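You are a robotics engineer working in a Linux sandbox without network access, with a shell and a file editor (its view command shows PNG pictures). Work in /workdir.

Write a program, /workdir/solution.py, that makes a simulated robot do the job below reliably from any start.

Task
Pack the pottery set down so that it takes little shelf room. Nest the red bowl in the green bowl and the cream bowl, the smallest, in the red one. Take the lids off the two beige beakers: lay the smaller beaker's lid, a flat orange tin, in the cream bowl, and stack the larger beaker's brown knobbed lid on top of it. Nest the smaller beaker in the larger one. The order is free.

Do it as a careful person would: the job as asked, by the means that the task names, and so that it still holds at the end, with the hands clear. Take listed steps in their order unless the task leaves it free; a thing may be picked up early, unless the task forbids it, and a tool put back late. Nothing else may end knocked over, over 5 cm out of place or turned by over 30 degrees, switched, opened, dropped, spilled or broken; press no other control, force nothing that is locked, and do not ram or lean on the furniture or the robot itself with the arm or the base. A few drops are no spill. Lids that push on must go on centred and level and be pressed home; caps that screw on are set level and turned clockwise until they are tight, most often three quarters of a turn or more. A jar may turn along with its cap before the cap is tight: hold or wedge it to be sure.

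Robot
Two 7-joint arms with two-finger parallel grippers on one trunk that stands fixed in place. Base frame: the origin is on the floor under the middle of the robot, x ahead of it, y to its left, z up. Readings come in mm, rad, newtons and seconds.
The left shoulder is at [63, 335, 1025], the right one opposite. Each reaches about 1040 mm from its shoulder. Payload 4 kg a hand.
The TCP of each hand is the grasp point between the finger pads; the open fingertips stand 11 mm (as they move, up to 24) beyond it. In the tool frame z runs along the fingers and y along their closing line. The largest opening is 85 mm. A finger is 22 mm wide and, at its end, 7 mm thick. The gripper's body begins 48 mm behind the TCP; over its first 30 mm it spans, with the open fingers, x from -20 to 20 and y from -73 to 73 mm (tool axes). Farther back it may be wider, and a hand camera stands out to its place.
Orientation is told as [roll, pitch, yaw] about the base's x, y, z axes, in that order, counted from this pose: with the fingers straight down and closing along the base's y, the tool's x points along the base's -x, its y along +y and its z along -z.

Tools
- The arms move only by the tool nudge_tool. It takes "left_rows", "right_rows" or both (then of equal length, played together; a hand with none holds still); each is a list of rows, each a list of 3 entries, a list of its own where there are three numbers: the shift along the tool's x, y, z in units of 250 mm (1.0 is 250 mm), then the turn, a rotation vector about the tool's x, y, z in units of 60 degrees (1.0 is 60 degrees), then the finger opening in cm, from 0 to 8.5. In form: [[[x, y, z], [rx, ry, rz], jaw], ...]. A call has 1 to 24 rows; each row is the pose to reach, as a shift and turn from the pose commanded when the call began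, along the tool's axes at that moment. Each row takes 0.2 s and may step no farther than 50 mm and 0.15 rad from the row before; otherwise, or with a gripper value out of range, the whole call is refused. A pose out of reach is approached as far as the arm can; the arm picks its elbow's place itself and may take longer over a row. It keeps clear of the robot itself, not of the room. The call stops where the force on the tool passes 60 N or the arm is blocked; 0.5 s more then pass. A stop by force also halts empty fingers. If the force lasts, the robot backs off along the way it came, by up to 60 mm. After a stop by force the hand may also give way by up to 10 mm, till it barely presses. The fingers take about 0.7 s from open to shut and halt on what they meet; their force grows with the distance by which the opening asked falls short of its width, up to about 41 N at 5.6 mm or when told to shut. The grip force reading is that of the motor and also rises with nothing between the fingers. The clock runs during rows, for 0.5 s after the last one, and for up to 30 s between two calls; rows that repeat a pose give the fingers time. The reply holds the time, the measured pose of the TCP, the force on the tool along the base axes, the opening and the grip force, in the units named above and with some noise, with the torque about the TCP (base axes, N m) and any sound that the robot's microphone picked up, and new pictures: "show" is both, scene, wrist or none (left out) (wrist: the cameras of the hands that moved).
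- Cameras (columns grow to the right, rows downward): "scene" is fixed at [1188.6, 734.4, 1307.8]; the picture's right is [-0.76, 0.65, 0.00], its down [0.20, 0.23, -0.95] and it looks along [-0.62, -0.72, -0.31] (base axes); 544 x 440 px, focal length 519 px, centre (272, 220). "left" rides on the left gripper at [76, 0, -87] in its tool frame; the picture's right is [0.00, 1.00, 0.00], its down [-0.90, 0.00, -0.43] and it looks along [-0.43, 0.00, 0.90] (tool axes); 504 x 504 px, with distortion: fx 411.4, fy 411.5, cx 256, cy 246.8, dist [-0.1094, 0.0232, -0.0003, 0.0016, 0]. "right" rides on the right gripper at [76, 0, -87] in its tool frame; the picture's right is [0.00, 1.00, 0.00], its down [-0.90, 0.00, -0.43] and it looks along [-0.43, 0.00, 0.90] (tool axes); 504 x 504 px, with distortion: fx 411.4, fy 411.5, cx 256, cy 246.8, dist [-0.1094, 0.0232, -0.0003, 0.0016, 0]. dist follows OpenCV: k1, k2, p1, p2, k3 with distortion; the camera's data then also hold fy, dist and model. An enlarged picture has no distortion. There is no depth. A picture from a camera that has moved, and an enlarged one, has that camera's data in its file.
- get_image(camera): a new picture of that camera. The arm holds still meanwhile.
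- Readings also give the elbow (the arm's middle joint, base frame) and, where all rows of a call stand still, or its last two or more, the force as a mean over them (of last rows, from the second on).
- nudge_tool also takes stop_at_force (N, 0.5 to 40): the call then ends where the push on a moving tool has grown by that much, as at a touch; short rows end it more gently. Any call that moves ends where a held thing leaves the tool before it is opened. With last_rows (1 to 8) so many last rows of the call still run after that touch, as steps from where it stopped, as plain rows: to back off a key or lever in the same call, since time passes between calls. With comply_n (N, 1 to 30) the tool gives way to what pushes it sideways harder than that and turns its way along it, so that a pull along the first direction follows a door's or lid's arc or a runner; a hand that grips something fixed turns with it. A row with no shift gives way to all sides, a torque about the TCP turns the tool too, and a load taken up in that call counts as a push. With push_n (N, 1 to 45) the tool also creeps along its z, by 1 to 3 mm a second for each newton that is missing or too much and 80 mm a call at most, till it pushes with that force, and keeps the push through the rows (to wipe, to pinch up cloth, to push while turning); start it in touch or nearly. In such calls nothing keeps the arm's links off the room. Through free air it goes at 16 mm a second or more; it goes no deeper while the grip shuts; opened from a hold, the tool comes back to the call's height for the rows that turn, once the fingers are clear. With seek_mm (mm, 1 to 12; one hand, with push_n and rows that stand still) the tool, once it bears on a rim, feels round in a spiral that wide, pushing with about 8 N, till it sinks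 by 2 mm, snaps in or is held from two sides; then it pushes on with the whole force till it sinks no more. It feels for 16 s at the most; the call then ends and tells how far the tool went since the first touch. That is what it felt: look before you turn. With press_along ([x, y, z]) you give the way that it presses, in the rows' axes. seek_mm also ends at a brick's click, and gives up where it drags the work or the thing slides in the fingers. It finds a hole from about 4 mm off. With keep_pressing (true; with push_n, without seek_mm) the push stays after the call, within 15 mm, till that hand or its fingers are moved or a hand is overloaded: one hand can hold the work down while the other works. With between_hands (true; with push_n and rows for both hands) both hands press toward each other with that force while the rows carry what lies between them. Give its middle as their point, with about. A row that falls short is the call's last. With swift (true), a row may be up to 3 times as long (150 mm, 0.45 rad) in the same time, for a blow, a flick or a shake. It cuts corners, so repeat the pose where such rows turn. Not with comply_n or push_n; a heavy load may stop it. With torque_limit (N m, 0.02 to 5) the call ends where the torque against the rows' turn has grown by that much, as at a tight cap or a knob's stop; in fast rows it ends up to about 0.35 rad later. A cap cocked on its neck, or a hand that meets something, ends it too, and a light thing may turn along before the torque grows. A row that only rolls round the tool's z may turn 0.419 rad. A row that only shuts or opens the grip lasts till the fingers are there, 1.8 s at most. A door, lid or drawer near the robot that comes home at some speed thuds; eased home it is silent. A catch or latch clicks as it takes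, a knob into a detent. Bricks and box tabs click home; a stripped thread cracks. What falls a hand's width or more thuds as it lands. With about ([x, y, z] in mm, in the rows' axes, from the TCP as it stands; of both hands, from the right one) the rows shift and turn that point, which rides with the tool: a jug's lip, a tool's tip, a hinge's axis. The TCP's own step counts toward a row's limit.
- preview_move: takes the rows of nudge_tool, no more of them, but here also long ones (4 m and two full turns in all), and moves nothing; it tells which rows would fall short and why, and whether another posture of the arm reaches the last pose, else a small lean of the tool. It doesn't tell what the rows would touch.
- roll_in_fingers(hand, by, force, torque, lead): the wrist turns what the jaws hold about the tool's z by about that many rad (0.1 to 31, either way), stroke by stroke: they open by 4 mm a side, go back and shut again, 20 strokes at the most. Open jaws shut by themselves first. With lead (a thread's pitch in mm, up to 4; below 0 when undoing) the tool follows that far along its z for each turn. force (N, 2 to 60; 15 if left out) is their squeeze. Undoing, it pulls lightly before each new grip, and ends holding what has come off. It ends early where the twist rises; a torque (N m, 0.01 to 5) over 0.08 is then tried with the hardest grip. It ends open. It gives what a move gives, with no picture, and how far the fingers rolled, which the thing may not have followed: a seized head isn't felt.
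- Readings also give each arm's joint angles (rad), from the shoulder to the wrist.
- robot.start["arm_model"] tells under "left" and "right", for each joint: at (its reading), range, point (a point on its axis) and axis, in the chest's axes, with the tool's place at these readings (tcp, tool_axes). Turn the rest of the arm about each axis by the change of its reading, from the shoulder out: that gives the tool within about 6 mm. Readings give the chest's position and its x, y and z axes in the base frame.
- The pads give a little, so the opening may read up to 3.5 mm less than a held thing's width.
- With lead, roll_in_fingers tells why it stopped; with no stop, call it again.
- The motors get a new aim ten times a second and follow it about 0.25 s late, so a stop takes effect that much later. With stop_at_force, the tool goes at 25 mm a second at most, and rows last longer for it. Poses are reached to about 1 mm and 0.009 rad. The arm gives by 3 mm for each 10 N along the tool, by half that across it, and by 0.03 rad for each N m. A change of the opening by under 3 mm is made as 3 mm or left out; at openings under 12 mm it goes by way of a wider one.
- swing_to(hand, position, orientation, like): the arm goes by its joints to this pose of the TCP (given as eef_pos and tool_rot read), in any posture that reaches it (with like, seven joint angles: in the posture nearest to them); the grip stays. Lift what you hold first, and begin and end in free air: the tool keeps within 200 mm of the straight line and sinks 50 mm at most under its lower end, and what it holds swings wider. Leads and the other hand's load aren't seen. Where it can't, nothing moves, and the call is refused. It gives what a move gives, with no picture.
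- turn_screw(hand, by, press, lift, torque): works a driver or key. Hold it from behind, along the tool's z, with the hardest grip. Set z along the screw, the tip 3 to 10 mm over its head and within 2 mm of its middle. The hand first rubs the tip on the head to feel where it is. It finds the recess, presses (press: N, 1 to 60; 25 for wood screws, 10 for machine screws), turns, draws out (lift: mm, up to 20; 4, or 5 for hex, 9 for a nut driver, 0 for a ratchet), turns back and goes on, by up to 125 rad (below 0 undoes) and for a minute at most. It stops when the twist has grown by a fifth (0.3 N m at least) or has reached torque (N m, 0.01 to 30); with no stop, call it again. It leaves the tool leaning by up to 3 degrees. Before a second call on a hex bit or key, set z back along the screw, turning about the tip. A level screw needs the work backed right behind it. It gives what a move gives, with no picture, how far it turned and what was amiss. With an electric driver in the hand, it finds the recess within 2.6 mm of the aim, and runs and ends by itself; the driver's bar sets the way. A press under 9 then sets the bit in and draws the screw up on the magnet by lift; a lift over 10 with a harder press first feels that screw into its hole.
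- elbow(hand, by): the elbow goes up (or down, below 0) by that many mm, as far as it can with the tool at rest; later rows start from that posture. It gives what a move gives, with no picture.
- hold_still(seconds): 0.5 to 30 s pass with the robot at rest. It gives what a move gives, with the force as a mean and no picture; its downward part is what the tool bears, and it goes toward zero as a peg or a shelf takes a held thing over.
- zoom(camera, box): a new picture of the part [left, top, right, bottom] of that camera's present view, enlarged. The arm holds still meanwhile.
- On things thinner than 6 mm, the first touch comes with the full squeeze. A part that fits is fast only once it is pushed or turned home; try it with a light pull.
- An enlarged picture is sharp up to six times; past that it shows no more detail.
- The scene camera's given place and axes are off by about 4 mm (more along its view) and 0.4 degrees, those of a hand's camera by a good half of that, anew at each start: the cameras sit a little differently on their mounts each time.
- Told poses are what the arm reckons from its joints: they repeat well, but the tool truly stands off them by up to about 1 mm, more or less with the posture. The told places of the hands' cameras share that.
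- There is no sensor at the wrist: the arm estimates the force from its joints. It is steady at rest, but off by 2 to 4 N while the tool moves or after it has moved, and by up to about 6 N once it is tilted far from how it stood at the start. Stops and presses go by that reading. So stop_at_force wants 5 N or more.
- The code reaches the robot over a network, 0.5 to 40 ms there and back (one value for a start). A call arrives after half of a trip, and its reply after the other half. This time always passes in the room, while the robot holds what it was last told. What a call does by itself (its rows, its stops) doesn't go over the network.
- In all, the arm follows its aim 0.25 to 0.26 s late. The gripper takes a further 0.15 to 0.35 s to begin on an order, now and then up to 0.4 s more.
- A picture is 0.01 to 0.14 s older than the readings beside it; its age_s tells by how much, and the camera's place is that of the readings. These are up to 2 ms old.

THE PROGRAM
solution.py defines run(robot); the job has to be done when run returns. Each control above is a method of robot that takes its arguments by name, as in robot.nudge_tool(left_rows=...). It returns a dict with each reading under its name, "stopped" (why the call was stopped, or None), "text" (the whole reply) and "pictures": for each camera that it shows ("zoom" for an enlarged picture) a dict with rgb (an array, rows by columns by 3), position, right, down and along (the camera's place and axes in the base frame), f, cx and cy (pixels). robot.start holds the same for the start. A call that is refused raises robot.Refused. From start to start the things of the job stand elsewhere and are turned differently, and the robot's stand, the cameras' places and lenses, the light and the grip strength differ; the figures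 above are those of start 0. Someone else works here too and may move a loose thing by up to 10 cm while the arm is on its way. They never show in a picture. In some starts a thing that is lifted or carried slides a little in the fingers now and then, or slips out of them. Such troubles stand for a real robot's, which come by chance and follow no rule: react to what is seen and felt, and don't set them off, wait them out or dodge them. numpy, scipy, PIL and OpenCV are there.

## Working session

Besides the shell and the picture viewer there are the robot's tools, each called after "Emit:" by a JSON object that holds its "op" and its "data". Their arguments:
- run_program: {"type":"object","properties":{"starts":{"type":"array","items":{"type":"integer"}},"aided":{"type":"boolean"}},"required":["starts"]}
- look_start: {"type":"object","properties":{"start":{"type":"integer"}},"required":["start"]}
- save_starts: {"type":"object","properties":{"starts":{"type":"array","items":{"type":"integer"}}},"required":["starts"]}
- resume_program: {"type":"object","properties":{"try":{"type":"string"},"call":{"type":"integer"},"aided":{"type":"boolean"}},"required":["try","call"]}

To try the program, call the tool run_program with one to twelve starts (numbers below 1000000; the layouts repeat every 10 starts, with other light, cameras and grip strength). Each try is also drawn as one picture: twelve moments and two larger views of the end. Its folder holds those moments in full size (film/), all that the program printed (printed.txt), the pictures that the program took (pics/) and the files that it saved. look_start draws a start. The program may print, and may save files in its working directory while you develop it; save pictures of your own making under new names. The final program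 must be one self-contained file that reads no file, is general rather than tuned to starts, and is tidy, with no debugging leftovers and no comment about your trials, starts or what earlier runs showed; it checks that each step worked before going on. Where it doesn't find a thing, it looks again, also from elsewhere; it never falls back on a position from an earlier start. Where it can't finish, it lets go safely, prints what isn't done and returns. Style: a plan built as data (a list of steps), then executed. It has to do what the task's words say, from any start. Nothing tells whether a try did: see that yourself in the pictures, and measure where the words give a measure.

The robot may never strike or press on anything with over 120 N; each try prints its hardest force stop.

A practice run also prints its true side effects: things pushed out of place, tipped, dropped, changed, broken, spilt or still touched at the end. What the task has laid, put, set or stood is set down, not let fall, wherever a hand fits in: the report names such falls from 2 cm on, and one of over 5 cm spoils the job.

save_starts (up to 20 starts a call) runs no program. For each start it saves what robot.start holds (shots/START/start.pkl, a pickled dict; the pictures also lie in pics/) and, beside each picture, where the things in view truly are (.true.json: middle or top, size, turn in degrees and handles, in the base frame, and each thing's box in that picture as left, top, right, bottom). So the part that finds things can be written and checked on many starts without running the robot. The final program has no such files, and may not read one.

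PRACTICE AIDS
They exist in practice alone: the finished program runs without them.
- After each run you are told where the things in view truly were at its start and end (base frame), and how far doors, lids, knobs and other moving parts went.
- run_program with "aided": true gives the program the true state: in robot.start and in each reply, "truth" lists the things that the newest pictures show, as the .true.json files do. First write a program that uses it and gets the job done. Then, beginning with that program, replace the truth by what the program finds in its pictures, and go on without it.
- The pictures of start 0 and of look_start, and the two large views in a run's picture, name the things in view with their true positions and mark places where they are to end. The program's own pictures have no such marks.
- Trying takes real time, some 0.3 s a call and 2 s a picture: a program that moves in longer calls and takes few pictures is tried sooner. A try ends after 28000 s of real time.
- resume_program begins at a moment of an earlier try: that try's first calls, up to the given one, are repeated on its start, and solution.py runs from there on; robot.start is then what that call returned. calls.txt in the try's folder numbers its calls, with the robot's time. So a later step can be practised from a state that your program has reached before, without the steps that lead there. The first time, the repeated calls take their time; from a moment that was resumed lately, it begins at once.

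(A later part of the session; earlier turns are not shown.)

View /tmp/m0.png

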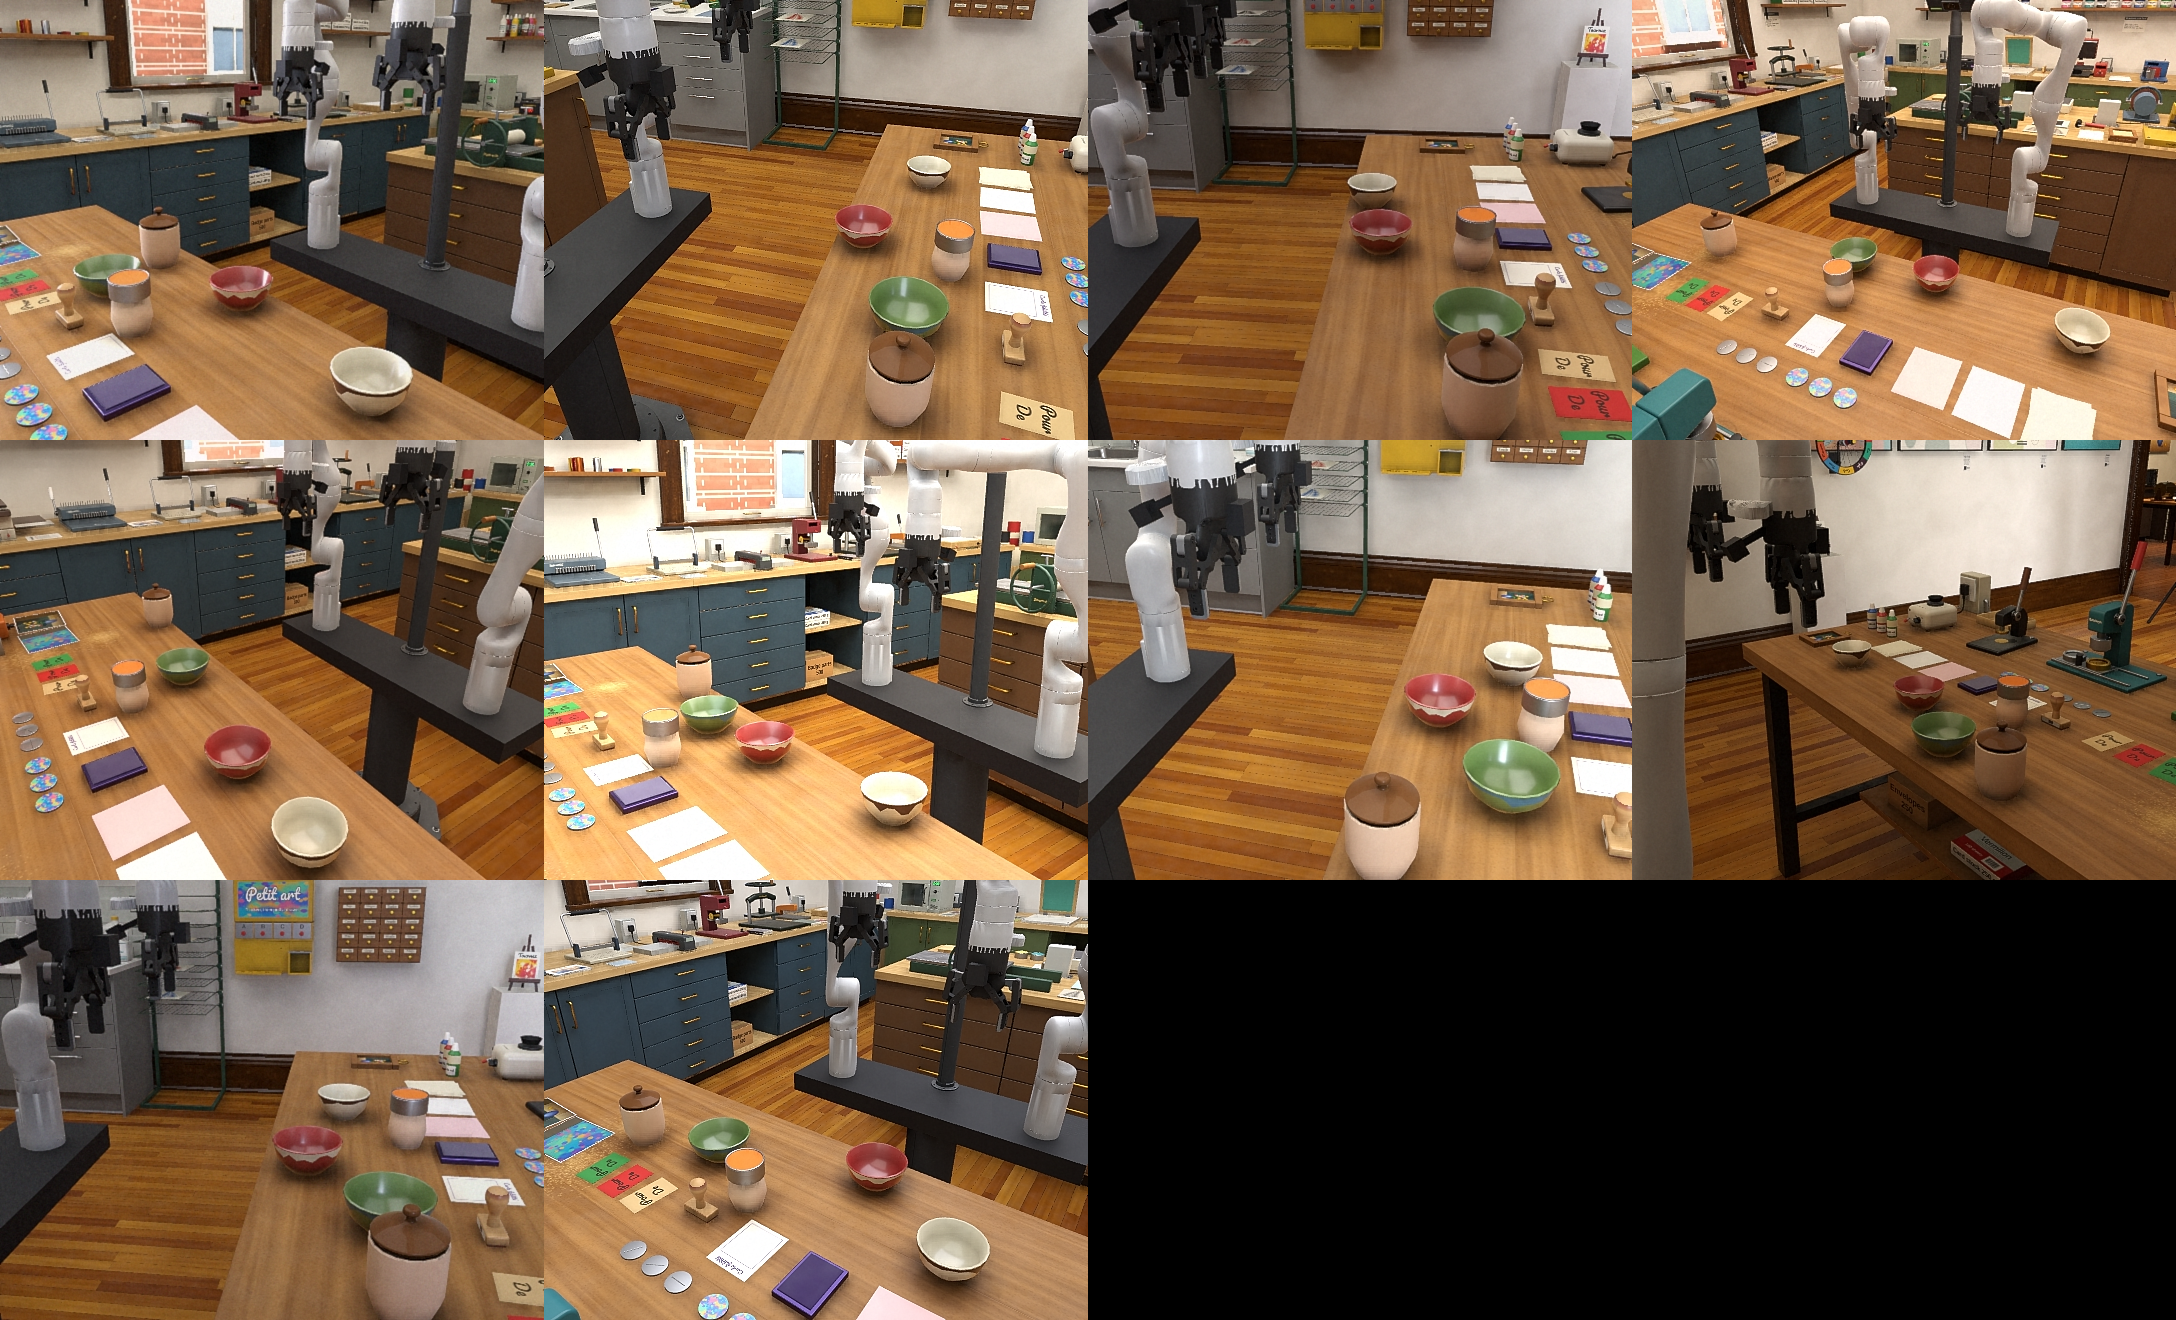

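```bash
mkdir -p /workdir/dev && cd /workdir/dev && cat > base.py <<'EOF'
import math, pickle
import numpy as np
import cv2
from scipy.spatial.transform import Rotation as Rot
from scipy.optimize import least_squares

R0 = np.diag([-1.0, 1.0, -1.0])
UP = np.array([0, 0, 1.0])

def rpy2R(r): return Rot.from_euler('xyz', r).as_matrix() @ R0
def R2rpy(R): return Rot.from_matrix(R @ R0).as_euler('xyz')
def tool(az, tilt, roll=0.0):
    """fingers lean away along azimuth az by tilt (deg); roll 0 = camera on far/top side"""
    a, t = math.radians(az), math.radians(tilt)
    h = np.array([math.cos(a), math.sin(a), 0])
    z = h*math.sin(t) - UP*math.cos(t)
    x = h*math.cos(t) + UP*math.sin(t)
    R = np.column_stack([x, np.cross(z, x), z])
    return R @ Rot.from_euler('z', roll, degrees=True).as_matrix()
SH = {'left': np.array([63, 335, 1025.]), 'right': np.array([63, -335, 1025.])}
def azim(hand, p):
    d = np.array(p[:2]) - SH[hand][:2]
    return math.degrees(math.atan2(d[1], d[0]))

class Bot:
    def __init__(s, robot):
        s.r = robot; s.last = robot.start; s.jaw = {h: min(85, robot.start[h+'_grip_width']) for h in SH}
        s.n = 0; s.truth = {}; s.shots = []
        s.take(robot.start)
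    def take(s, rep):
        if 'left_eef_pos' in rep: s.last = rep
        tr = rep.get('truth')
        if tr:
            for t in (tr['things'] if isinstance(tr, dict) else tr):
                if not isinstance(t, dict) or 'size' not in t: continue
                s.truth[s.key(t)] = t
        return rep
    def key(s, t):
        n = t['name']; m = max(t['size'])
        if 'tin' in n: return 'tin'
        if 'lid' in n: return 'lid'
        if 'beaker' in n: return 'large' if m > 85 else 'small'
        if 'bowl' in n: return 'green' if m > 125 else 'red' if m > 115 else 'cream'
        return n
    def pose(s, h): return np.array(s.last[h+'_eef_pos']), rpy2R(s.last[h+'_tool_rot'])
    def move(s, h, p=None, R=None, jaw=None, step=40, astep=0.13, hold=0, **kw):
        p0, Ra = s.pose(h)
        p = p0 if p is None else np.array(p, float); R = Ra if R is None else R
        if jaw is not None: s.jaw[h] = jaw
        rv = Rot.from_matrix(Ra.T @ R).as_rotvec()
        n = max(1, math.ceil(np.linalg.norm(p-p0)/step), math.ceil(np.linalg.norm(rv)/astep))
        if n + hold > 24:
            k = 20/n
            rep = s.move(h, p0+(p-p0)*k, Ra @ Rot.from_rotvec(rv*k).as_matrix(), None, step, astep, **kw)
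            if rep['stopped']: return rep
            return s.move(h, p, R, None, step, astep, hold, **kw)
        d = Ra.T @ (p-p0)
        rows = [[(d*min(i, n)/n/250).tolist(), (rv*min(i, n)/n/(math.pi/3)).tolist(), s.jaw[h]/10] for i in range(1, n+1+hold)]
        rep = s.take(s.r.nudge_tool(**{h+'_rows': rows}, **kw))
        q, Rq = s.pose(h)
        print(f"mv {h} to {np.round(p,1)} err {np.round(q-p,1)} {np.degrees(Rot.from_matrix(Rq.T@R).magnitude()):.1f}deg F {rep[h+'_force']} T {rep[h+'_wrist_torque']} w {rep[h+'_grip_width']} gf {rep[h+'_grasp_force']} stop {rep['stopped']} t {rep['time_s']}")
        return rep
    def shot(s, cam, tag='', box=None):
        rep = s.take(s.r.zoom(camera=cam, box=box) if box else s.r.get_image(camera=cam))
        pic = rep['pictures']['zoom' if box else cam]
        s.shots.append(dict(tag=tag, cam=cam, pic=pic, truth=dict(s.truth), read={k: v for k, v in s.last.items() if k.startswith(('left', 'right'))}))
        return pic
    def save(s): pickle.dump(s.shots, open('shots.pkl', 'wb'))
CAM = np.array([76, 0, -87.]); CAMDIR = np.array([-0.4316, 0, 0.9021])
def view_pose(h, target, dist, elev_tilt, az=None, off=12):
    """TCP pose for the camera to look at target from dist, its axis leaning elev_tilt from the vertical"""
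    az = azim(h, target) if az is None else az
    R = tool(az, elev_tilt + 25.6 - off)
    a = math.radians(elev_tilt); hz = np.array([math.cos(math.radians(az)), math.sin(math.radians(az)), 0])
    c = np.array(target) - dist*(hz*math.sin(a) - UP*math.cos(a))
    return c - R @ CAM, R
EOF
cat > e1.py <<'EOF'

def run(robot):
    b = Bot(robot)
    print(type(robot.start.get('truth')), str(robot.start.get('truth'))[:300])
    print(list(b.truth))
    T = {k: np.array(v['centre']) for k, v in b.truth.items()}
    b.move('left', [450, 400, 1220], tool(0, 20, 170))
    b.move('left', [450, 400, 1220], tool(0, 20, 0))
    print(b.last['left_joint angles'])
    b.move('right', [450, -350, 1220], tool(0, 20, 170))
    b.move('right', [450, -350, 1220], tool(0, 20, 0))
    print(b.last['right_joint angles'])
    print(b.last['text'])
    for h, k in [('right', 'large'), ('right', 'green'), ('left', 'cream'), ('left', 'red'), ('left', 'small')]:
        for et, dist in [(20, 280), (70, 260)]:
            if k in ('green', 'small') and et == 70: et = 50; dist = 330
            p, R = view_pose(h, T[k], dist, et)
            b.move(h, p, R)
            b.shot(h, f'{k}{et}')
            b.shot(h, f'{k}{et}z', [130, 40, 380, 290])
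        b.move(h, [450, 400 if h == 'left' else -350, 1220], tool(0, 20, 0))
    b.save()
EOF
cat base.py e1.py > ../solution.py
```

```text
(no output)
```

Emit:
{"op": "run_program", "data": {"starts": [0], "aided": true}}

```text
start 0: the program ran to its end; ended at 47 s after 39 calls; force stops 0; side effects: none; picture: runs/002_start0/film.png
truly, at the start (base frame, mm): stoneware bowl middle [641.0, 11.0, 878.0], turned 156.0 degrees; stoneware bowl middle [809.0, -210.0, 878.0], turned -13.0 degrees; stoneware bowl middle [689.0, 364.0, 878.0], turned 147.0 degrees; tin of encaustic wax middle [846.0, -31.0, 935.0], turned 38.0 degrees; teapot lid middle [656.0, -272.0, 964.0], turned -64.0 degrees; bisque beaker middle [846.0, -31.0, 885.0], turned 38.0 degrees; bisque beaker middle [656.0, -272.0, 897.0], turned -64.0 degrees
truly, at the end (base frame, mm): stoneware bowl middle [663.0, -46.0, 878.0], turned 156.0 degrees; stoneware bowl middle [809.0, -210.0, 878.0], turned -13.0 degrees; stoneware bowl middle [689.0, 364.0, 878.0], turned 147.0 degrees; tin of encaustic wax middle [846.0, -31.0, 935.0], turned 38.0 degrees; teapot lid middle [656.0, -272.0, 964.0], turned -64.0 degrees; bisque beaker middle [846.0, -31.0, 885.0], turned 38.0 degrees; bisque beaker middle [656.0, -272.0, 897.0], turned -64.0 degrees
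right_grip_width: 85.2
right_grasp_force: 0.2
right_joint angles: [2.194, -0.826, 0.768, 1.438, 1.059, 2.053, 3.056]
right_elbow: [245.0, -574.0, 1313.1]
right hand out of reach, approached as far as the arm can: row 6 (row 6: joint 6, 7 at its end (1 is at the shoulder); short by 1.0 mm and 0.087 rad)
right joints allow a turn about the tool's z of: [6.283, 0.0]
chest position: [-0.1, -0.0, 1024.9]
chest axes: [[1.0, 0.0001, 0.0], [-0.0001, 1.0, 0.0], [0.0, 0.0, 1.0]]
mv right to [ 545.7 -283.7 1045.6] err [-96.2 -63.8 171.5] 136.3deg F [0.4, -0.4, -1.4] T [-0.13, -0.14, 0.2] w 85.2 gf 0.1 stop None t 13.5
mv right to [ 490.6 -289.6  900.7] err [-40.5 -56.  306.8] 138.1deg F [-0.1, 0.7, -1.7] T [-0.24, -0.06, 0.23] w 85.2 gf 0.0 stop None t 14.2
mv right to [ 450. -350. 1220.] err [ -0.7   5.1 -12.4] 127.5deg F [-0.4, 0.6, -1.7] T [-0.09, -0.18, 0.3] w 85.2 gf 0.0 stop None t 15.0
mv right to [ 699.6 -228.3 1026.6] err [-249.2 -114.9  178.6] 135.2deg F [-0.5, 0.6, -1.9] T [-0.32, -0.13, 0.3] w 85.2 gf 0.0 stop None t 15.7
mv right to [ 603.2 -244.5  983.4] err [-152.   -97.9  219.8] 136.0deg F [-0.5, 0.0, -0.9] T [-0.06, -0.15, 0.33] w 85.2 gf 0.1 stop None t 16.4
mv right to [ 450. -350. 1220.] err [  0.3   8.2 -17.8] 126.0deg F [-0.7, 0.3, -1.4] T [-0.12, -0.23, 0.49] w 85.2 gf 0.2 stop None t 17.1
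mv left to [ 578.2  358.9 1026.6] err [0.2 1.1 0.6] 0.5deg F [0.4, 0.7, 1.0] T [0.28, 0.28, 0.07] w 85.2 gf 0.0 stop None t 18.9
mv left to [522.8 356.3 881.7] err [26.9  1.3 69.6] 24.2deg F [1.5, 0.5, 0.7] T [0.53, 0.18, 0.2] w 85.2 gf 0.1 stop None t 22.2
mv left to [ 450.  400. 1220.] err [-0.1  0.   0.6] 0.2deg F [0.7, 0.2, 0.3] T [0.08, 0.09, 0.01] w 85.2 gf 0.1 stop None t 26.0
mv left to [ 544.2   65.2 1026.6] err [ 0.9  0.4 -1.2] 0.3deg F [0.4, -0.1, -1.1] T [0.34, 0.16, -0.01] w 85.2 gf 0.0 stop None t 28.7
mv left to [495.9  92.3 881.7] err [17.1 -9.6 49.9] 17.5deg F [-0.1, -1.5, 1.4] T [0.77, 0.24, 0.31] w 85.2 gf 0.1 stop None t 33.3
mv left to [ 450.  400. 1220.] err [ 1.7 -0.7  0.1] 0.4deg F [0.5, -0.3, 0.8] T [0.18, 0.22, -0.01] w 85.2 gf 0.1 stop None t 37.0
mv left to [ 745.5   16.  1033.6] err [-2.1  1.7  0.7] 0.2deg F [1.0, -1.7, 0.1] T [0.5, 0.14, 0.1] w 85.2 gf 0.1 stop None t 40.9
mv left to [657.   57.4 990.4] err [ 1.2 -0.8 -2.2] 0.3deg F [0.6, -1.2, 0.4] T [0.65, 0.14, 0.11] w 85.2 gf 0.0 stop None t 43.5
mv left to [ 450.  400. 1220.] err [-0.6  2.  -0.7] 0.3deg F [0.5, -0.3, 0.3] T [0.38, 0.25, -0.03] w 85.2 gf 0.1 stop None t 46.5
```

```bash
cd /workdir/runs/002_start0; ls . pics; head -60 printed.txt | cut -c1-330; head -20 calls.txt | cut -c1-200
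```

```text
.:
calls.txt
film
film.png
pics
printed.txt
shots.pkl
solution.py

pics:
000_left.json
000_left.png
000_right.json
000_right.png
000_scene.json
000_scene.png
008_right.json
008_right.png
009_zoom.json
009_zoom.png
011_right.json
011_right.png
012_zoom.json
012_zoom.png
015_right.json
015_right.png
016_zoom.json
016_zoom.png
018_right.json
018_right.png
019_zoom.json
019_zoom.png
023_left.json
023_left.png
024_zoom.json
024_zoom.png
026_left.json
026_left.png
027_zoom.json
027_zoom.png
031_left.json
031_left.png
032_zoom.json
032_zoom.png
035_left.json
035_left.png
036_zoom.json
036_zoom.png
040_left.json
040_left.png
041_zoom.json
041_zoom.png
043_left.json
043_left.png
044_zoom.json
044_zoom.png
<class 'list'> [{'name': 'stoneware bowl', 'centre': [641.0, 11.0, 878.0], 'size': [120.0, 120.0, 56.0], 'yaw': 156.0, 'tilt': 0, 'foot_top_z': [850.0, 906.0]}, {'name': 'stoneware bowl', 'centre': [809.0, -210.0, 878.0], 'size': [130.0, 130.0, 56.0], 'yaw': -13.0, 'tilt': 0, 'foot_top_z': [850.0, 906.0]}, {'name'
['red', 'green', 'cream', 'tin', 'lid', 'small', 'large']
mv left to [ 450.  400. 1220.] err [-0.1 -0.4 -0.1] 0.1deg F [0.7, -1.0, 0.7] T [0.31, 0.18, 0.18] w 85.2 gf 0.1 stop None t 2.9
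mv left to [ 450.  400. 1220.] err [0.2 0.5 0.4] 0.2deg F [1.0, 0.4, 0.9] T [0.29, 0.29, -0.02] w 85.2 gf 0.1 stop None t 8.1
[0.546, -0.072, 0.728, 1.412, -0.017, 1.44, 0.185]
mv right to [ 450. -350. 1220.] err [0.  1.1 0. ] 0.4deg F [-0.3, 0.3, -0.5] T [-0.12, 0.07, 0.1] w 85.2 gf 0.0 stop None t 11.1
mv right to [ 450. -350. 1220.] err [-0.5  0.5 -1.1] 131.1deg F [0.2, -0.2, -1.7] T [-0.03, -0.09, 0.32] w 85.2 gf 0.2 stop None t 12.8
[2.194, -0.826, 0.768, 1.438, 1.059, 2.053, 3.056]
time_s: 12.8
left_eef_pos: [450.1, 400.3, 1220.5]
left_tool_rot: [0.002, 0.349, -3.142]
left_force: [-0.5, 0.0, 0.0]
left_wrist_torque: [0.33, 0.04, 0.04]
left_grip_width: 85.2
left_grasp_force: 0.1
left_joint angles: [0.548, -0.072, 0.728, 1.412, -0.017, 1.44, 0.187]
left_elbow: [41.1, 350.1, 1445.0]
right_eef_pos: [449.5, -349.5, 1218.9]
right_tool_rot: [-0.267, -0.227, 0.885]
right_force: [0.2, -0.2, -1.7]
right_wrist_torque: [-0.03, -0.09, 0.32]
right_grip_width: 85.2
right_grasp_force: 0.2
right_joint angles: [2.194, -0.826, 0.768, 1.438, 1.059, 2.053, 3.056]
right_elbow: [245.0, -574.0, 1313.1]
right hand out of reach, approached as far as the arm can: row 6 (row 6: joint 6, 7 at its end (1 is at the shoulder); short by 1.0 mm and 0.087 rad)
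right joints allow a turn about the tool's z of: [6.283, 0.0]
chest position: [-0.1, -0.0, 1024.9]
chest axes: [[1.0, 0.0001, 0.0], [-0.0001, 1.0, 0.0], [0.0, 0.0, 1.0]]
mv right to [ 545.7 -283.7 1045.6] err [-96.2 -63.8 171.5] 136.3deg F [0.4, -0.4, -1.4] T [-0.13, -0.14, 0.2] w 85.2 gf 0.1 stop None t 13.5
mv right to [ 490.6 -289.6  900.7] err [-40.5 -56.  306.8] 138.1deg F [-0.1, 0.7, -1.7] T [-0.24, -0.06, 0.23] w 85.2 gf 0.0 stop None t 14.2
mv right to [ 450. -350. 1220.] err [ -0.7   5.1 -12.4] 127.5deg F [-0.4, 0.6, -1.7] T [-0.09, -0.18, 0.3] w 85.2 gf 0.0 stop None t 15.0
mv right to [ 699.6 -228.3 1026.6] err [-249.2 -114.9  178.6] 135.2deg F [-0.5, 0.6, -1.9] T [-0.32, -0.13, 0.3] w 85.2 gf 0.0 stop None t 15.7
mv right to [ 603.2 -244.5  983.4] err [-152.   -97.9  219.8] 136.0deg F [-0.5, 0.0, -0.9] T [-0.06, -0.15, 0.33] w 85.2 gf 0.1 stop None t 16.4
mv right to [ 450. -350. 1220.] err [  0.3   8.2 -17.8] 126.0deg F [-0.7, 0.3, -1.4] T [-0.12, -0.23, 0.49] w 85.2 gf 0.2 stop None t 17.1
mv left to [ 578.2  358.9 1026.6] err [0.2 1.1 0.6] 0.5deg F [0.4, 0.7, 1.0] T [0.28, 0.28, 0.07] w 85.2 gf 0.0 stop None t 18.9
mv left to [522.8 356.3 881.7] err [26.9  1.3 69.6] 24.2deg F [1.5, 0.5, 0.7] T [0.53, 0.18, 0.2] w 85.2 gf 0.1 stop None t 22.2
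mv left to [ 450.  400. 1220.] err [-0.1  0.   0.6] 0.2deg F [0.7, 0.2, 0.3] T [0.08, 0.09, 0.01] w 85.2 gf 0.1 stop None t 26.0
mv left to [ 544.2   65.2 1026.6] err [ 0.9  0.4 -1.2] 0.3deg F [0.4, -0.1, -1.1] T [0.34, 0.16, -0.01] w 85.2 gf 0.0 stop None t 28.7
mv left to [495.9  92.3 881.7] err [17.1 -9.6 49.9] 17.5deg F [-0.1, -1.5, 1.4] T [0.77, 0.24, 0.31] w 85.2 gf 0.1 stop None t 33.3
mv left to [ 450.  400. 1220.] err [ 1.7 -0.7  0.1] 0.4deg F [0.5, -0.3, 0.8] T [0.18, 0.22, -0.01] w 85.2 gf 0.1 stop None t 37.0
mv left to [ 745.5   16.  1033.6] err [-2.1  1.7  0.7] 0.2deg F [1.0, -1.7, 0.1] T [0.5, 0.14, 0.1] w 85.2 gf 0.1 stop None t 40.9
mv left to [657.   57.4 990.4] err [ 1.2 -0.8 -2.2] 0.3deg F [0.6, -1.2, 0.4] T [0.65, 0.14, 0.11] w 85.2 gf 0.0 stop None t 43.5
mv left to [ 450.  400. 1220.] err [-0.6  2.  -0.7] 0.3deg F [0.5, -0.3, 0.3] T [0.38, 0.25, -0.03] w 85.2 gf 0.1 stop None t 46.5
1 2.9 s nudge_tool
2 8.1 s nudge_tool
3 11.1 s nudge_tool
4 12.8 s nudge_tool
5 13.5 s nudge_tool
6 13.5 s get_image
7 13.5 s zoom
8 14.2 s nudge_tool
9 14.2 s get_image
10 14.2 s zoom
11 15.0 s nudge_tool
12 15.7 s nudge_tool
13 15.7 s get_image
14 15.7 s zoom
15 16.4 s nudge_tool
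16 16.4 s get_image
17 16.4 s zoom
18 17.1 s nudge_tool
19 18.9 s nudge_tool
20 18.9 s get_image
```

```bash
cd /workdir/dev; cat > mont.py <<'EOF'
import sys
from PIL import Image
def mont(files, out, cols=3, size=None):
    ims=[Image.open(f).convert('RGB') if isinstance(f,str) else Image.fromarray(f) for f in files]
    if size: ims=[i.resize((size,int(i.height*size/i.width)),Image.LANCZOS) for i in ims]
    w=max(i.width for i in ims); h=max(i.height for i in ims)
    im=Image.new('RGB',(w*cols,h*((len(ims)+cols-1)//cols)))
    for k,i in enumerate(ims): im.paste(i,(w*(k%cols),h*(k//cols)))
    im.save(out)
if __name__=='__main__':
    mont(sys.argv[3:], '/tmp/m.png', int(sys.argv[1]), int(sys.argv[2]) or None)
EOF
cd ../runs/002_start0/pics; cat 024_zoom.json; python3 -c "
from PIL import Image; print(Image.open('024_zoom.png').size)"; python3 ../../../dev/mont.py 3 504 023_left.png 024_zoom.png 026_left.png 040_left.png 041_zoom.png 044_zoom.png
```

```text
{"position": [593.0, 360.1, 1140.9], "right": [0.0511, -0.9987, -0.0058], "down": [-0.9882, -0.0497, -0.1453], "along": [0.1449, 0.0131, -0.9894], "f": 798.4, "cx": 254.8, "cy": 418.1, "age_s": 0.028}(504, 504)
```

View /tmp/m.png

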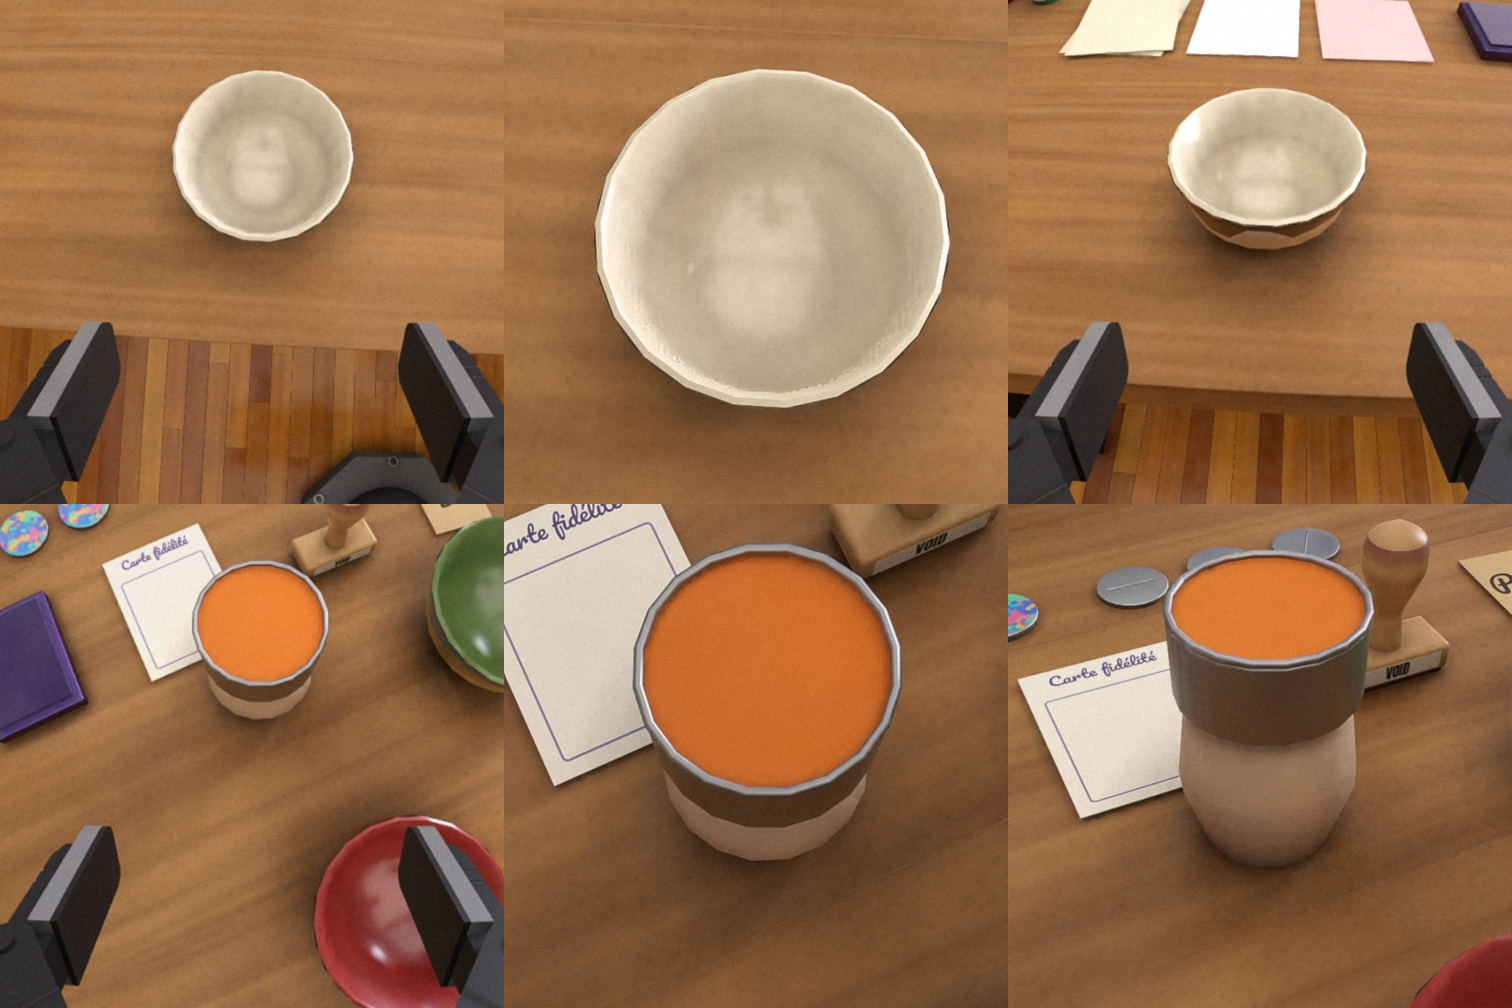

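```bash
cd /workdir/dev && cat >> base.py <<'EOF'

def hat(a): return np.array([[0, -a[2], a[1]], [a[2], 0, -a[0]], [-a[1], a[0], 0]])
class Arm:
    def __init__(s, start, h):
        m = start['arm_model'][h]; C = np.array(start['chest axes']).T; c = np.array(start['chest position'])
        s.at = np.array(m['at']); s.lo, s.hi = np.array(m['range']).T
        s.pt = np.array(m['point']) @ C.T + c; s.ax = np.array(m['axis']) @ C.T
        s.ax /= np.linalg.norm(s.ax, axis=1)[:, None]
        s.tcp = C @ np.array(m['tcp']) + c; s.R = C @ np.array(m['tool_axes']).T
        s.K = [hat(a) for a in s.ax]; s.K2 = [k @ k for k in s.K]; s.sh = s.pt[1]; s.h = h
    def fk(s, q):
        R = np.eye(3); t = np.zeros(3); P = []; A = []
        for i, d in enumerate(q - s.at):
            P.append(R @ s.pt[i] + t); A.append(R @ s.ax[i])
            Ri = np.eye(3) + math.sin(d)*s.K[i] + (1-math.cos(d))*s.K2[i]
            t = R @ (s.pt[i] - Ri @ s.pt[i]) + t; R = R @ Ri
        return R @ s.tcp + t, R @ s.R, np.array(P), np.array(A)
    def ik(s, p, R, q=None):
        sg = 1 if s.h == 'left' else -1
        az = math.radians(azim(s.h, p))
        ref = np.array([-sg*az, 0.6, 0, 1.0, 0, 1.2, 0])
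        q = ref.copy() if q is None else np.array(q, float)
        for it in range(60):
            t, Rq, P, A = s.fk(q)
            e = np.r_[(p-t)/300, Rot.from_matrix(R @ Rq.T).as_rotvec()]
            J = np.vstack([np.cross(A, t-P).T/300, A.T])
            Ji = J.T @ np.linalg.inv(J @ J.T + 1e-3*np.eye(6))
            g = np.zeros(7); g[2] = -0.5*q[2]
            dq = Ji @ e + (g - Ji @ (J @ g))*(it < 45)
            dq *= min(1, 0.4/np.abs(dq).max())
            q = np.clip(q+dq, s.lo+0.03, s.hi-0.03)
            if np.abs(dq).max() < 1e-4: break
        return q, np.linalg.norm(e)*300
def swing(b, h, p, R):
    arm = Arm(b.r.start if 'arm_model' in b.r.start else pickle.load(open('/workdir/shots/0/start.pkl', 'rb')), h)
    q, e = arm.ik(np.array(p, float), R)
    rep = b.take(b.r.swing_to(hand=h, position=[float(x) for x in p], orientation=R2rpy(R).tolist(), like=q.tolist()))
    print('swing', h, np.round(p), np.round(q, 2), round(e, 1), '->', rep[h+'_joint angles'], rep[h+'_eef_pos'], rep['stopped'], rep['time_s'])
    return rep
def reach(h, p, R): return np.linalg.norm(np.array(p) - 309.5*R[:, 2] - SH[h])
def grip(b, h, jaw):
    b.jaw[h] = jaw
    rep = b.take(b.r.nudge_tool(**{h+'_rows': [[[0, 0, 0], [0, 0, 0], jaw/10]]*3}))
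    print('grip', h, jaw, 'w', rep[h+'_grip_width'], 'gf', rep[h+'_grasp_force'], 'F', rep[h+'_force'], 'T', rep[h+'_wrist_torque'], rep['stopped'], rep['time_s'])
    return rep
def C(b, k): return np.array(b.truth[k]['centre'], float)
def tr(b, *ks):
    for k in ks: t = b.truth[k]; print('   TRUE', k, t['centre'], 'yaw', t['yaw'], 'tilt', t['tilt'], t['foot_top_z'])
def still(b, h):
    rep = b.take(b.r.hold_still(seconds=0.7)); print('still F', rep[h+'_force'], 'T', rep[h+'_wrist_torque'], 'w', rep[h+'_grip_width']); return rep
EOF
cat > t1.py <<'EOF'
exec(open('base.py').read())
st=pickle.load(open('../shots/0/start.pkl','rb'))
a=Arm(st,'left'); t,R,P,A=a.fk(np.array([0.548, -0.072, 0.728, 1.412, -0.017, 1.44, 0.187])); print(t,R2rpy(R))
a=Arm(st,'right'); t,R,P,A=a.fk(np.array([2.194, -0.826, 0.768, 1.438, 1.059, 2.053, 3.056])); print(t,R2rpy(R))
print(np.linalg.norm(P[3]-P[1]),np.linalg.norm(P[5]-P[3]),np.linalg.norm(t-P[5]))
import time
for p,tl in [([832,-76,920],25),([832,-76,920],20),([950,20,935],50),([600,-100,900],0),([600,-100,900],50)]:
    R=tool(azim('right',p),tl); t0=time.time(); q,e=a.ik(np.array(p,float),R); print(np.round(q,2),round(e,2),reach('right',p,R),time.time()-t0)
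EOF
python3 t1.py
cat > e2.py <<'EOF'

def run(robot):
    b = Bot(robot)
    h = 'right'
    swing(b, 'left', [450, 450, 1200], tool(0, 20))
    swing(b, h, [500, -300, 1150], tool(0, 20))
    L = C(b, 'lid'); R = tool(azim(h, L), 10)
    b.move(h, L+[0, 0, 110], R); b.shot(h, 'lid above'); tr(b, 'lid', 'large')
    L = C(b, 'lid')
    b.move(h, L+[0, 0, 50], R, jaw=50); b.shot(h, 'lid near'); still(b, h)
    b.move(h, L+[0, 0, 28], R); grip(b, h, 0)
    b.move(h, L+[0, 0, 80], R, step=20); still(b, h); b.shot(h, 'lid held'); tr(b, 'lid', 'large')
    b.shot('scene', 'lid held', [100, 150, 220, 270])
    b.move(h, [660, -450, 1040], tool(azim(h, [660, -450]), 10))
    b.move(h, [660, -450, 915], tool(azim(h, [660, -450]), 10))
    b.move(h, [660, -450, 885], tool(azim(h, [660, -450]), 10), stop_at_force=6, step=5)
    grip(b, h, 60)
    b.move(h, [660, -450, 1050]); b.shot(h, 'lid down'); tr(b, 'lid')
    T = C(b, 'tin'); R = tool(azim(h, T), 35)
    b.move(h, T+[0, 0, 150], R, jaw=85); b.shot(h, 'tin above'); tr(b, 'tin', 'small'); T = C(b, 'tin')
    b.move(h, T+[0, 0, 50], R); still(b, h); b.move(h, T+[0, 0, 8], R, step=20); grip(b, h, 0)
    b.move(h, T+[0, 0, 100], R, step=20); still(b, h); b.shot(h, 'tin held'); tr(b, 'tin', 'small')
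    P = np.array([660, -150, 873.]); R = tool(azim(h, P), 35)
    b.move(h, P+[0, 0, 170], R); b.shot(h, 'x'); tr(b, 'red'); b.move(h, P+[0, 0, 15], R); b.move(h, P+[0, 0, -10], R, stop_at_force=6, step=5)
    grip(b, h, 85); b.move(h, P+[0, 0, 200], R); b.shot(h, 'tin down'); tr(b, 'tin')
    for k in ('large', 'small'):
        for et, dist in [(0 if k == 'large' else 15, 230), (45, 250)]:
            p, R = view_pose(h, C(b, k), dist, et)
            b.move(h, p, R); b.shot(h, f'{k}{et}z', [116, 20, 396, 300])
    b.move(h, [550, -300, 1150], tool(0, 20))
    for k, az in (('large', 45), ('lid', 20)):
        c = C(b, k); R = tool(az, 80); p = c + [0, 0, 0] - 330*np.array([math.cos(math.radians(az)), math.sin(math.radians(az)), 0]); p[2] = 930
    b.save()
EOF
cat base.py e2.py > ../solution.py
```

```text
[ 450.34876535  400.4167752  1220.65575586] [9.97762191e-04 3.49275492e-01 3.14097018e+00]
[ 449.0303216  -349.75442301 1218.44914849] [-0.26627314 -0.2254754   0.88406604]
420.8238972025963 314.38392866345816 309.50002365442293
[ 0.31  1.07  0.    0.59 -0.01  1.05  0.01] 0.0 702.9063603170689 0.0031099319458007812
[ 0.31  1.22  0.    0.21 -0.    1.36  0.01] 0.0 729.6510506490719 0.00292205810546875
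[ 0.37  1.3   0.    0.29 -0.01  0.68  0.02] 0.0 726.5262116720229 0.0031425952911376953
[ 0.4   0.78  0.    1.17 -0.    1.19  0.01] 0.0 614.5195277613235 0.0014414787292480469
[ 0.39  0.55 -0.    2.16  0.04 -0.44 -0.02] 0.0 356.823620366515 0.005470991134643555
```

Emit:
{"op": "run_program", "data": {"starts": [0], "aided": true}}

```text
start 0: the program ran to its end; ended at 67 s after 44 calls; force stops 0; side effects: none; picture: runs/003_start0/film.png
truly, at the start (base frame, mm): stoneware bowl middle [641.0, 11.0, 878.0], turned 156.0 degrees; stoneware bowl middle [809.0, -210.0, 878.0], turned -13.0 degrees; stoneware bowl middle [689.0, 364.0, 878.0], turned 147.0 degrees; tin of encaustic wax middle [846.0, -31.0, 935.0], turned 38.0 degrees; teapot lid middle [656.0, -272.0, 964.0], turned -64.0 degrees; bisque beaker middle [846.0, -31.0, 885.0], turned 38.0 degrees; bisque beaker middle [656.0, -272.0, 897.0], turned -64.0 degrees
truly, at the end (base frame, mm): stoneware bowl middle [641.0, 11.0, 878.0], turned 156.0 degrees; stoneware bowl middle [809.0, -210.0, 878.0], turned -13.0 degrees; stoneware bowl middle [689.0, 364.0, 878.0], turned 147.0 degrees; tin of encaustic wax middle [660.0, -151.0, 865.0], turned 34.0 degrees; teapot lid middle [660.0, -450.0, 870.0], turned -81.0 degrees; bisque beaker middle [846.0, -31.0, 885.0], turned 38.0 degrees; bisque beaker middle [656.0, -272.0, 897.0], turned -64.0 degrees
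eg F [-0.4, -1.0, -2.2] T [0.19, -0.13, 0.38] w 85.2 gf 0.0 stop None t 35.7
   TRUE tin [846.0, -31.0, 935.0] yaw 38.0 tilt 0 [920.0, 950.0]
   TRUE small [846.0, -31.0, 885.0] yaw 38.0 tilt 0 [850.0, 920.0]
mv right to [846. -31. 985.] err [ 0.5 -0.1  1. ] 0.3deg F [-1.2, -0.2, -1.1] T [0.0, -0.19, 0.26] w 85.2 gf 0.0 stop None t 37.1
still F [-0.6, -0.4, -1.3] T [-0.06, -0.06, 0.34] w 85.2
mv right to [846. -31. 943.] err [-0.2  0.6  0.6] 0.1deg F [-0.7, 0.1, -0.8] T [0.05, -0.13, 0.27] w 85.2 gf 0.1 stop None t 39.4
grip right 0 w 69.5 gf 39.9 F [-0.3, 0.0, -0.9] T [0.03, -0.16, 0.16] None 41.1
mv right to [ 846.  -31. 1035.] err [ 0.9 -0.8 -1.4] 0.3deg F [-1.0, -0.8, -1.6] T [-0.13, -0.11, 0.35] w 69.2 gf 39.6 stop None t 43.5
still F [-1.0, -0.7, -1.6] T [-0.14, -0.13, 0.35] w 69.2
   TRUE tin [847.0, -32.0, 1026.0] yaw 38.0 tilt 0 [1011.0, 1041.0]
   TRUE small [846.0, -31.0, 885.0] yaw 38.0 tilt 0 [850.0, 920.0]
mv right to [ 660. -150. 1043.] err [0.  0.9 0.4] 0.3deg F [0.0, -1.1, -2.9] T [0.02, 0.14, 0.2] w 69.2 gf 39.8 stop None t 47.3
   TRUE red [641.0, 11.0, 878.0] yaw 156.0 tilt 0 [850.0, 906.0]
mv right to [ 660. -150.  888.] err [-0.8  0.5  0.7] 0.3deg F [0.2, -1.0, -2.9] T [0.15, 0.07, 0.3] w 69.2 gf 39.3 stop None t 49.4
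mv right to [ 660. -150.  863.] err [ 0.3 -0.6 10.1] 0.3deg F [-0.8, -1.2, -1.6] T [0.15, -0.08, 0.33] w 69.2 gf 39.8 stop stopped in row 6 (right hand): the force on the tool changed by as much as was asked; the commanded pose now lies on the row's line, as far along as the tool got t 51.2
grip right 85 w 85.2 gf 0.0 F [-0.3, -1.4, -2.2] T [-0.08, -0.28, 0.42] None 52.7
mv right to [ 660. -150. 1073.] err [ 0.3 -0.5 -0.3] 0.3deg F [-0.6, -0.5, -1.5] T [-0.03, -0.36, 0.25] w 85.2 gf 0.1 stop None t 55.2
   TRUE tin [660.0, -151.0, 865.0] yaw 34.0 tilt 0 [850.0, 880.0]
mv right to [ 602.9 -277.6 1024.6] err [0.  0.2 0.2] 0.2deg F [0.3, 0.4, 0.1] T [-0.25, 0.05, 0.15] w 85.2 gf 0.1 stop None t 56.5
mv right to [ 514.7 -287.   963.6] err [6.5 1.3 3.7] 3.4deg F [0.1, -1.0, -2.8] T [-0.07, -0.31, 0.51] w 85.2 gf 0.1 stop None t 59.1
mv right to [767.1 -61.6 994.4] err [-0.1  0.2  2.3] 0.1deg F [0.2, -0.9, -2.3] T [-0.03, 0.03, 0.15] w 85.2 gf 0.2 stop None t 62.2
mv right to [713.5 -82.4 951.6] err [-0.2 -0.3 -1. ] 0.2deg F [-1.5, -1.0, -3.0] T [0.07, -0.48, 0.39] w 85.2 gf 0.1 stop None t 64.9
mv right to [ 550. -300. 1150.] err [ 0.4 -1.4 -0.9] 0.4deg F [0.4, 1.5, -1.3] T [-0.12, -0.03, 0.07] w 85.2 gf 0.0 stop None t 67.5
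```

```bash
cd /workdir/runs/003_start0; head -24 printed.txt | cut -c1-200; cat > ../../dev/ms.py <<'EOF'
import sys,pickle
sys.path.insert(0,'/workdir/dev')
from mont import mont
s=pickle.load(open(sys.argv[1]+'/shots.pkl','rb'))
idx=[int(a) for a in sys.argv[4:]] or range(len(s))
print([(i,s[i]['tag']) for i in idx])
mont([s[i]['pic']['rgb'] for i in idx],'/tmp/m.png',int(sys.argv[2]),int(sys.argv[3]))
EOF
python3 ../../dev/ms.py . 4 450 0 1 2 3 5 6 9 10 11 12
```

```text
swing left [ 450  450 1200] [-0.4  -0.01 -0.    1.43 -0.14  1.39  0.41] 0.0 -> [0.051, -0.023, 0.445, 1.449, -0.126, 1.388, 0.403] [450.0, 450.0, 1200.1] None 7.0
swing right [ 500 -300 1150] [ 0.09  0.05  0.    1.53  0.03  1.21 -0.09] 0.0 -> [0.131, 0.051, 0.049, 1.534, 0.028, 1.21, -0.089] [500.6, -300.1, 1150.0] None 15.4
mv right to [ 656. -272. 1074.] err [-0.4  0.3 -0.7] 0.3deg F [-0.6, 0.4, -0.8] T [-0.15, -0.17, 0.2] w 85.2 gf 0.0 stop None t 17.0
   TRUE lid [656.0, -272.0, 964.0] yaw -64.0 tilt 0 [944.0, 984.0]
   TRUE large [656.0, -272.0, 897.0] yaw -64.0 tilt 0 [850.0, 944.0]
mv right to [ 656. -272. 1014.] err [-0.3 -0.3  0.4] 0.3deg F [-0.1, -1.1, -0.8] T [0.14, 0.02, 0.11] w 50.0 gf 0.0 stop None t 18.4
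still F [-0.2, -1.1, -0.9] T [0.13, 0.01, 0.11] w 50.0
mv right to [ 656. -272.  992.] err [0.5 0.5 0.9] 0.4deg F [1.2, -0.3, -0.1] T [-0.13, 0.11, 0.21] w 50.5 gf 0.0 stop None t 20.4
grip right 0 w 19.5 gf 40.4 F [0.6, -0.4, -0.6] T [-0.06, 0.17, 0.25] None 22.1
mv right to [ 656. -272. 1044.] err [0.  0.1 0.1] 0.3deg F [0.5, 0.1, -1.2] T [-0.05, 0.19, 0.09] w 19.5 gf 41.0 stop None t 23.2
still F [0.4, 0.3, -1.2] T [-0.07, 0.18, 0.09] w 19.5
   TRUE lid [656.0, -272.0, 1016.0] yaw -64.0 tilt 0 [996.0, 1036.0]
   TRUE large [656.0, -272.0, 897.0] yaw -64.0 tilt 0 [850.0, 944.0]
mv right to [ 660. -450. 1040.] err [ 0.5 -0.3 -0.4] 0.1deg F [-0.2, 0.7, -1.4] T [-0.2, 0.18, 0.2] w 19.5 gf 40.7 stop None t 25.9
mv right to [ 660. -450.  915.] err [0.5 0.5 0.3] 0.1deg F [-0.1, -0.2, -2.0] T [-0.04, -0.08, 0.15] w 19.5 gf 40.8 stop None t 27.2
mv right to [ 660. -450.  885.] err [ 0.2  0.5 13.3] 0.1deg F [0.2, -0.9, -0.3] T [0.08, 0.19, 0.27] w 19.5 gf 40.8 stop stopped in row 6 (right hand): the force on the tool changed by as much as was 
grip right 60 w 60.0 gf 0.0 F [0.6, -0.6, -1.1] T [-0.01, 0.16, 0.21] None 30.7
mv right to [ 660. -450. 1050.] err [-0.3 -0.5 -0.3] 0.1deg F [0.8, -0.6, -0.9] T [-0.02, 0.21, 0.09] w 60.0 gf 0.1 stop None t 32.0
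   TRUE lid [660.0, -450.0, 870.0] yaw -81.0 tilt 0 [850.0, 890.0]
mv right to [ 846.  -31. 1085.] err [ 1.6 -0.5 -0.1] 0.2deg F [-0.4, -1.0, -2.2] T [0.19, -0.13, 0.38] w 85.2 gf 0.0 stop None t 35.7
   TRUE tin [846.0, -31.0, 935.0] yaw 38.0 tilt 0 [920.0, 950.0]
   TRUE small [846.0, -31.0, 885.0] yaw 38.0 tilt 0 [850.0, 920.0]
mv right to [846. -31. 985.] err [ 0.5 -0.1  1. ] 0.3deg F [-1.2, -0.2, -1.1] T [0.0, -0.19, 0.26] w 85.2 gf 0.0 stop None t 37.1
still F [-0.6, -0.4, -1.3] T [-0.06, -0.06, 0.34] w 85.2
[(0, 'lid above'), (1, 'lid near'), (2, 'lid held'), (3, 'lid held'), (5, 'tin above'), (6, 'tin held'), (9, 'large0z'), (10, 'large45z'), (11, 'small15z'), (12, 'small45z')]
```

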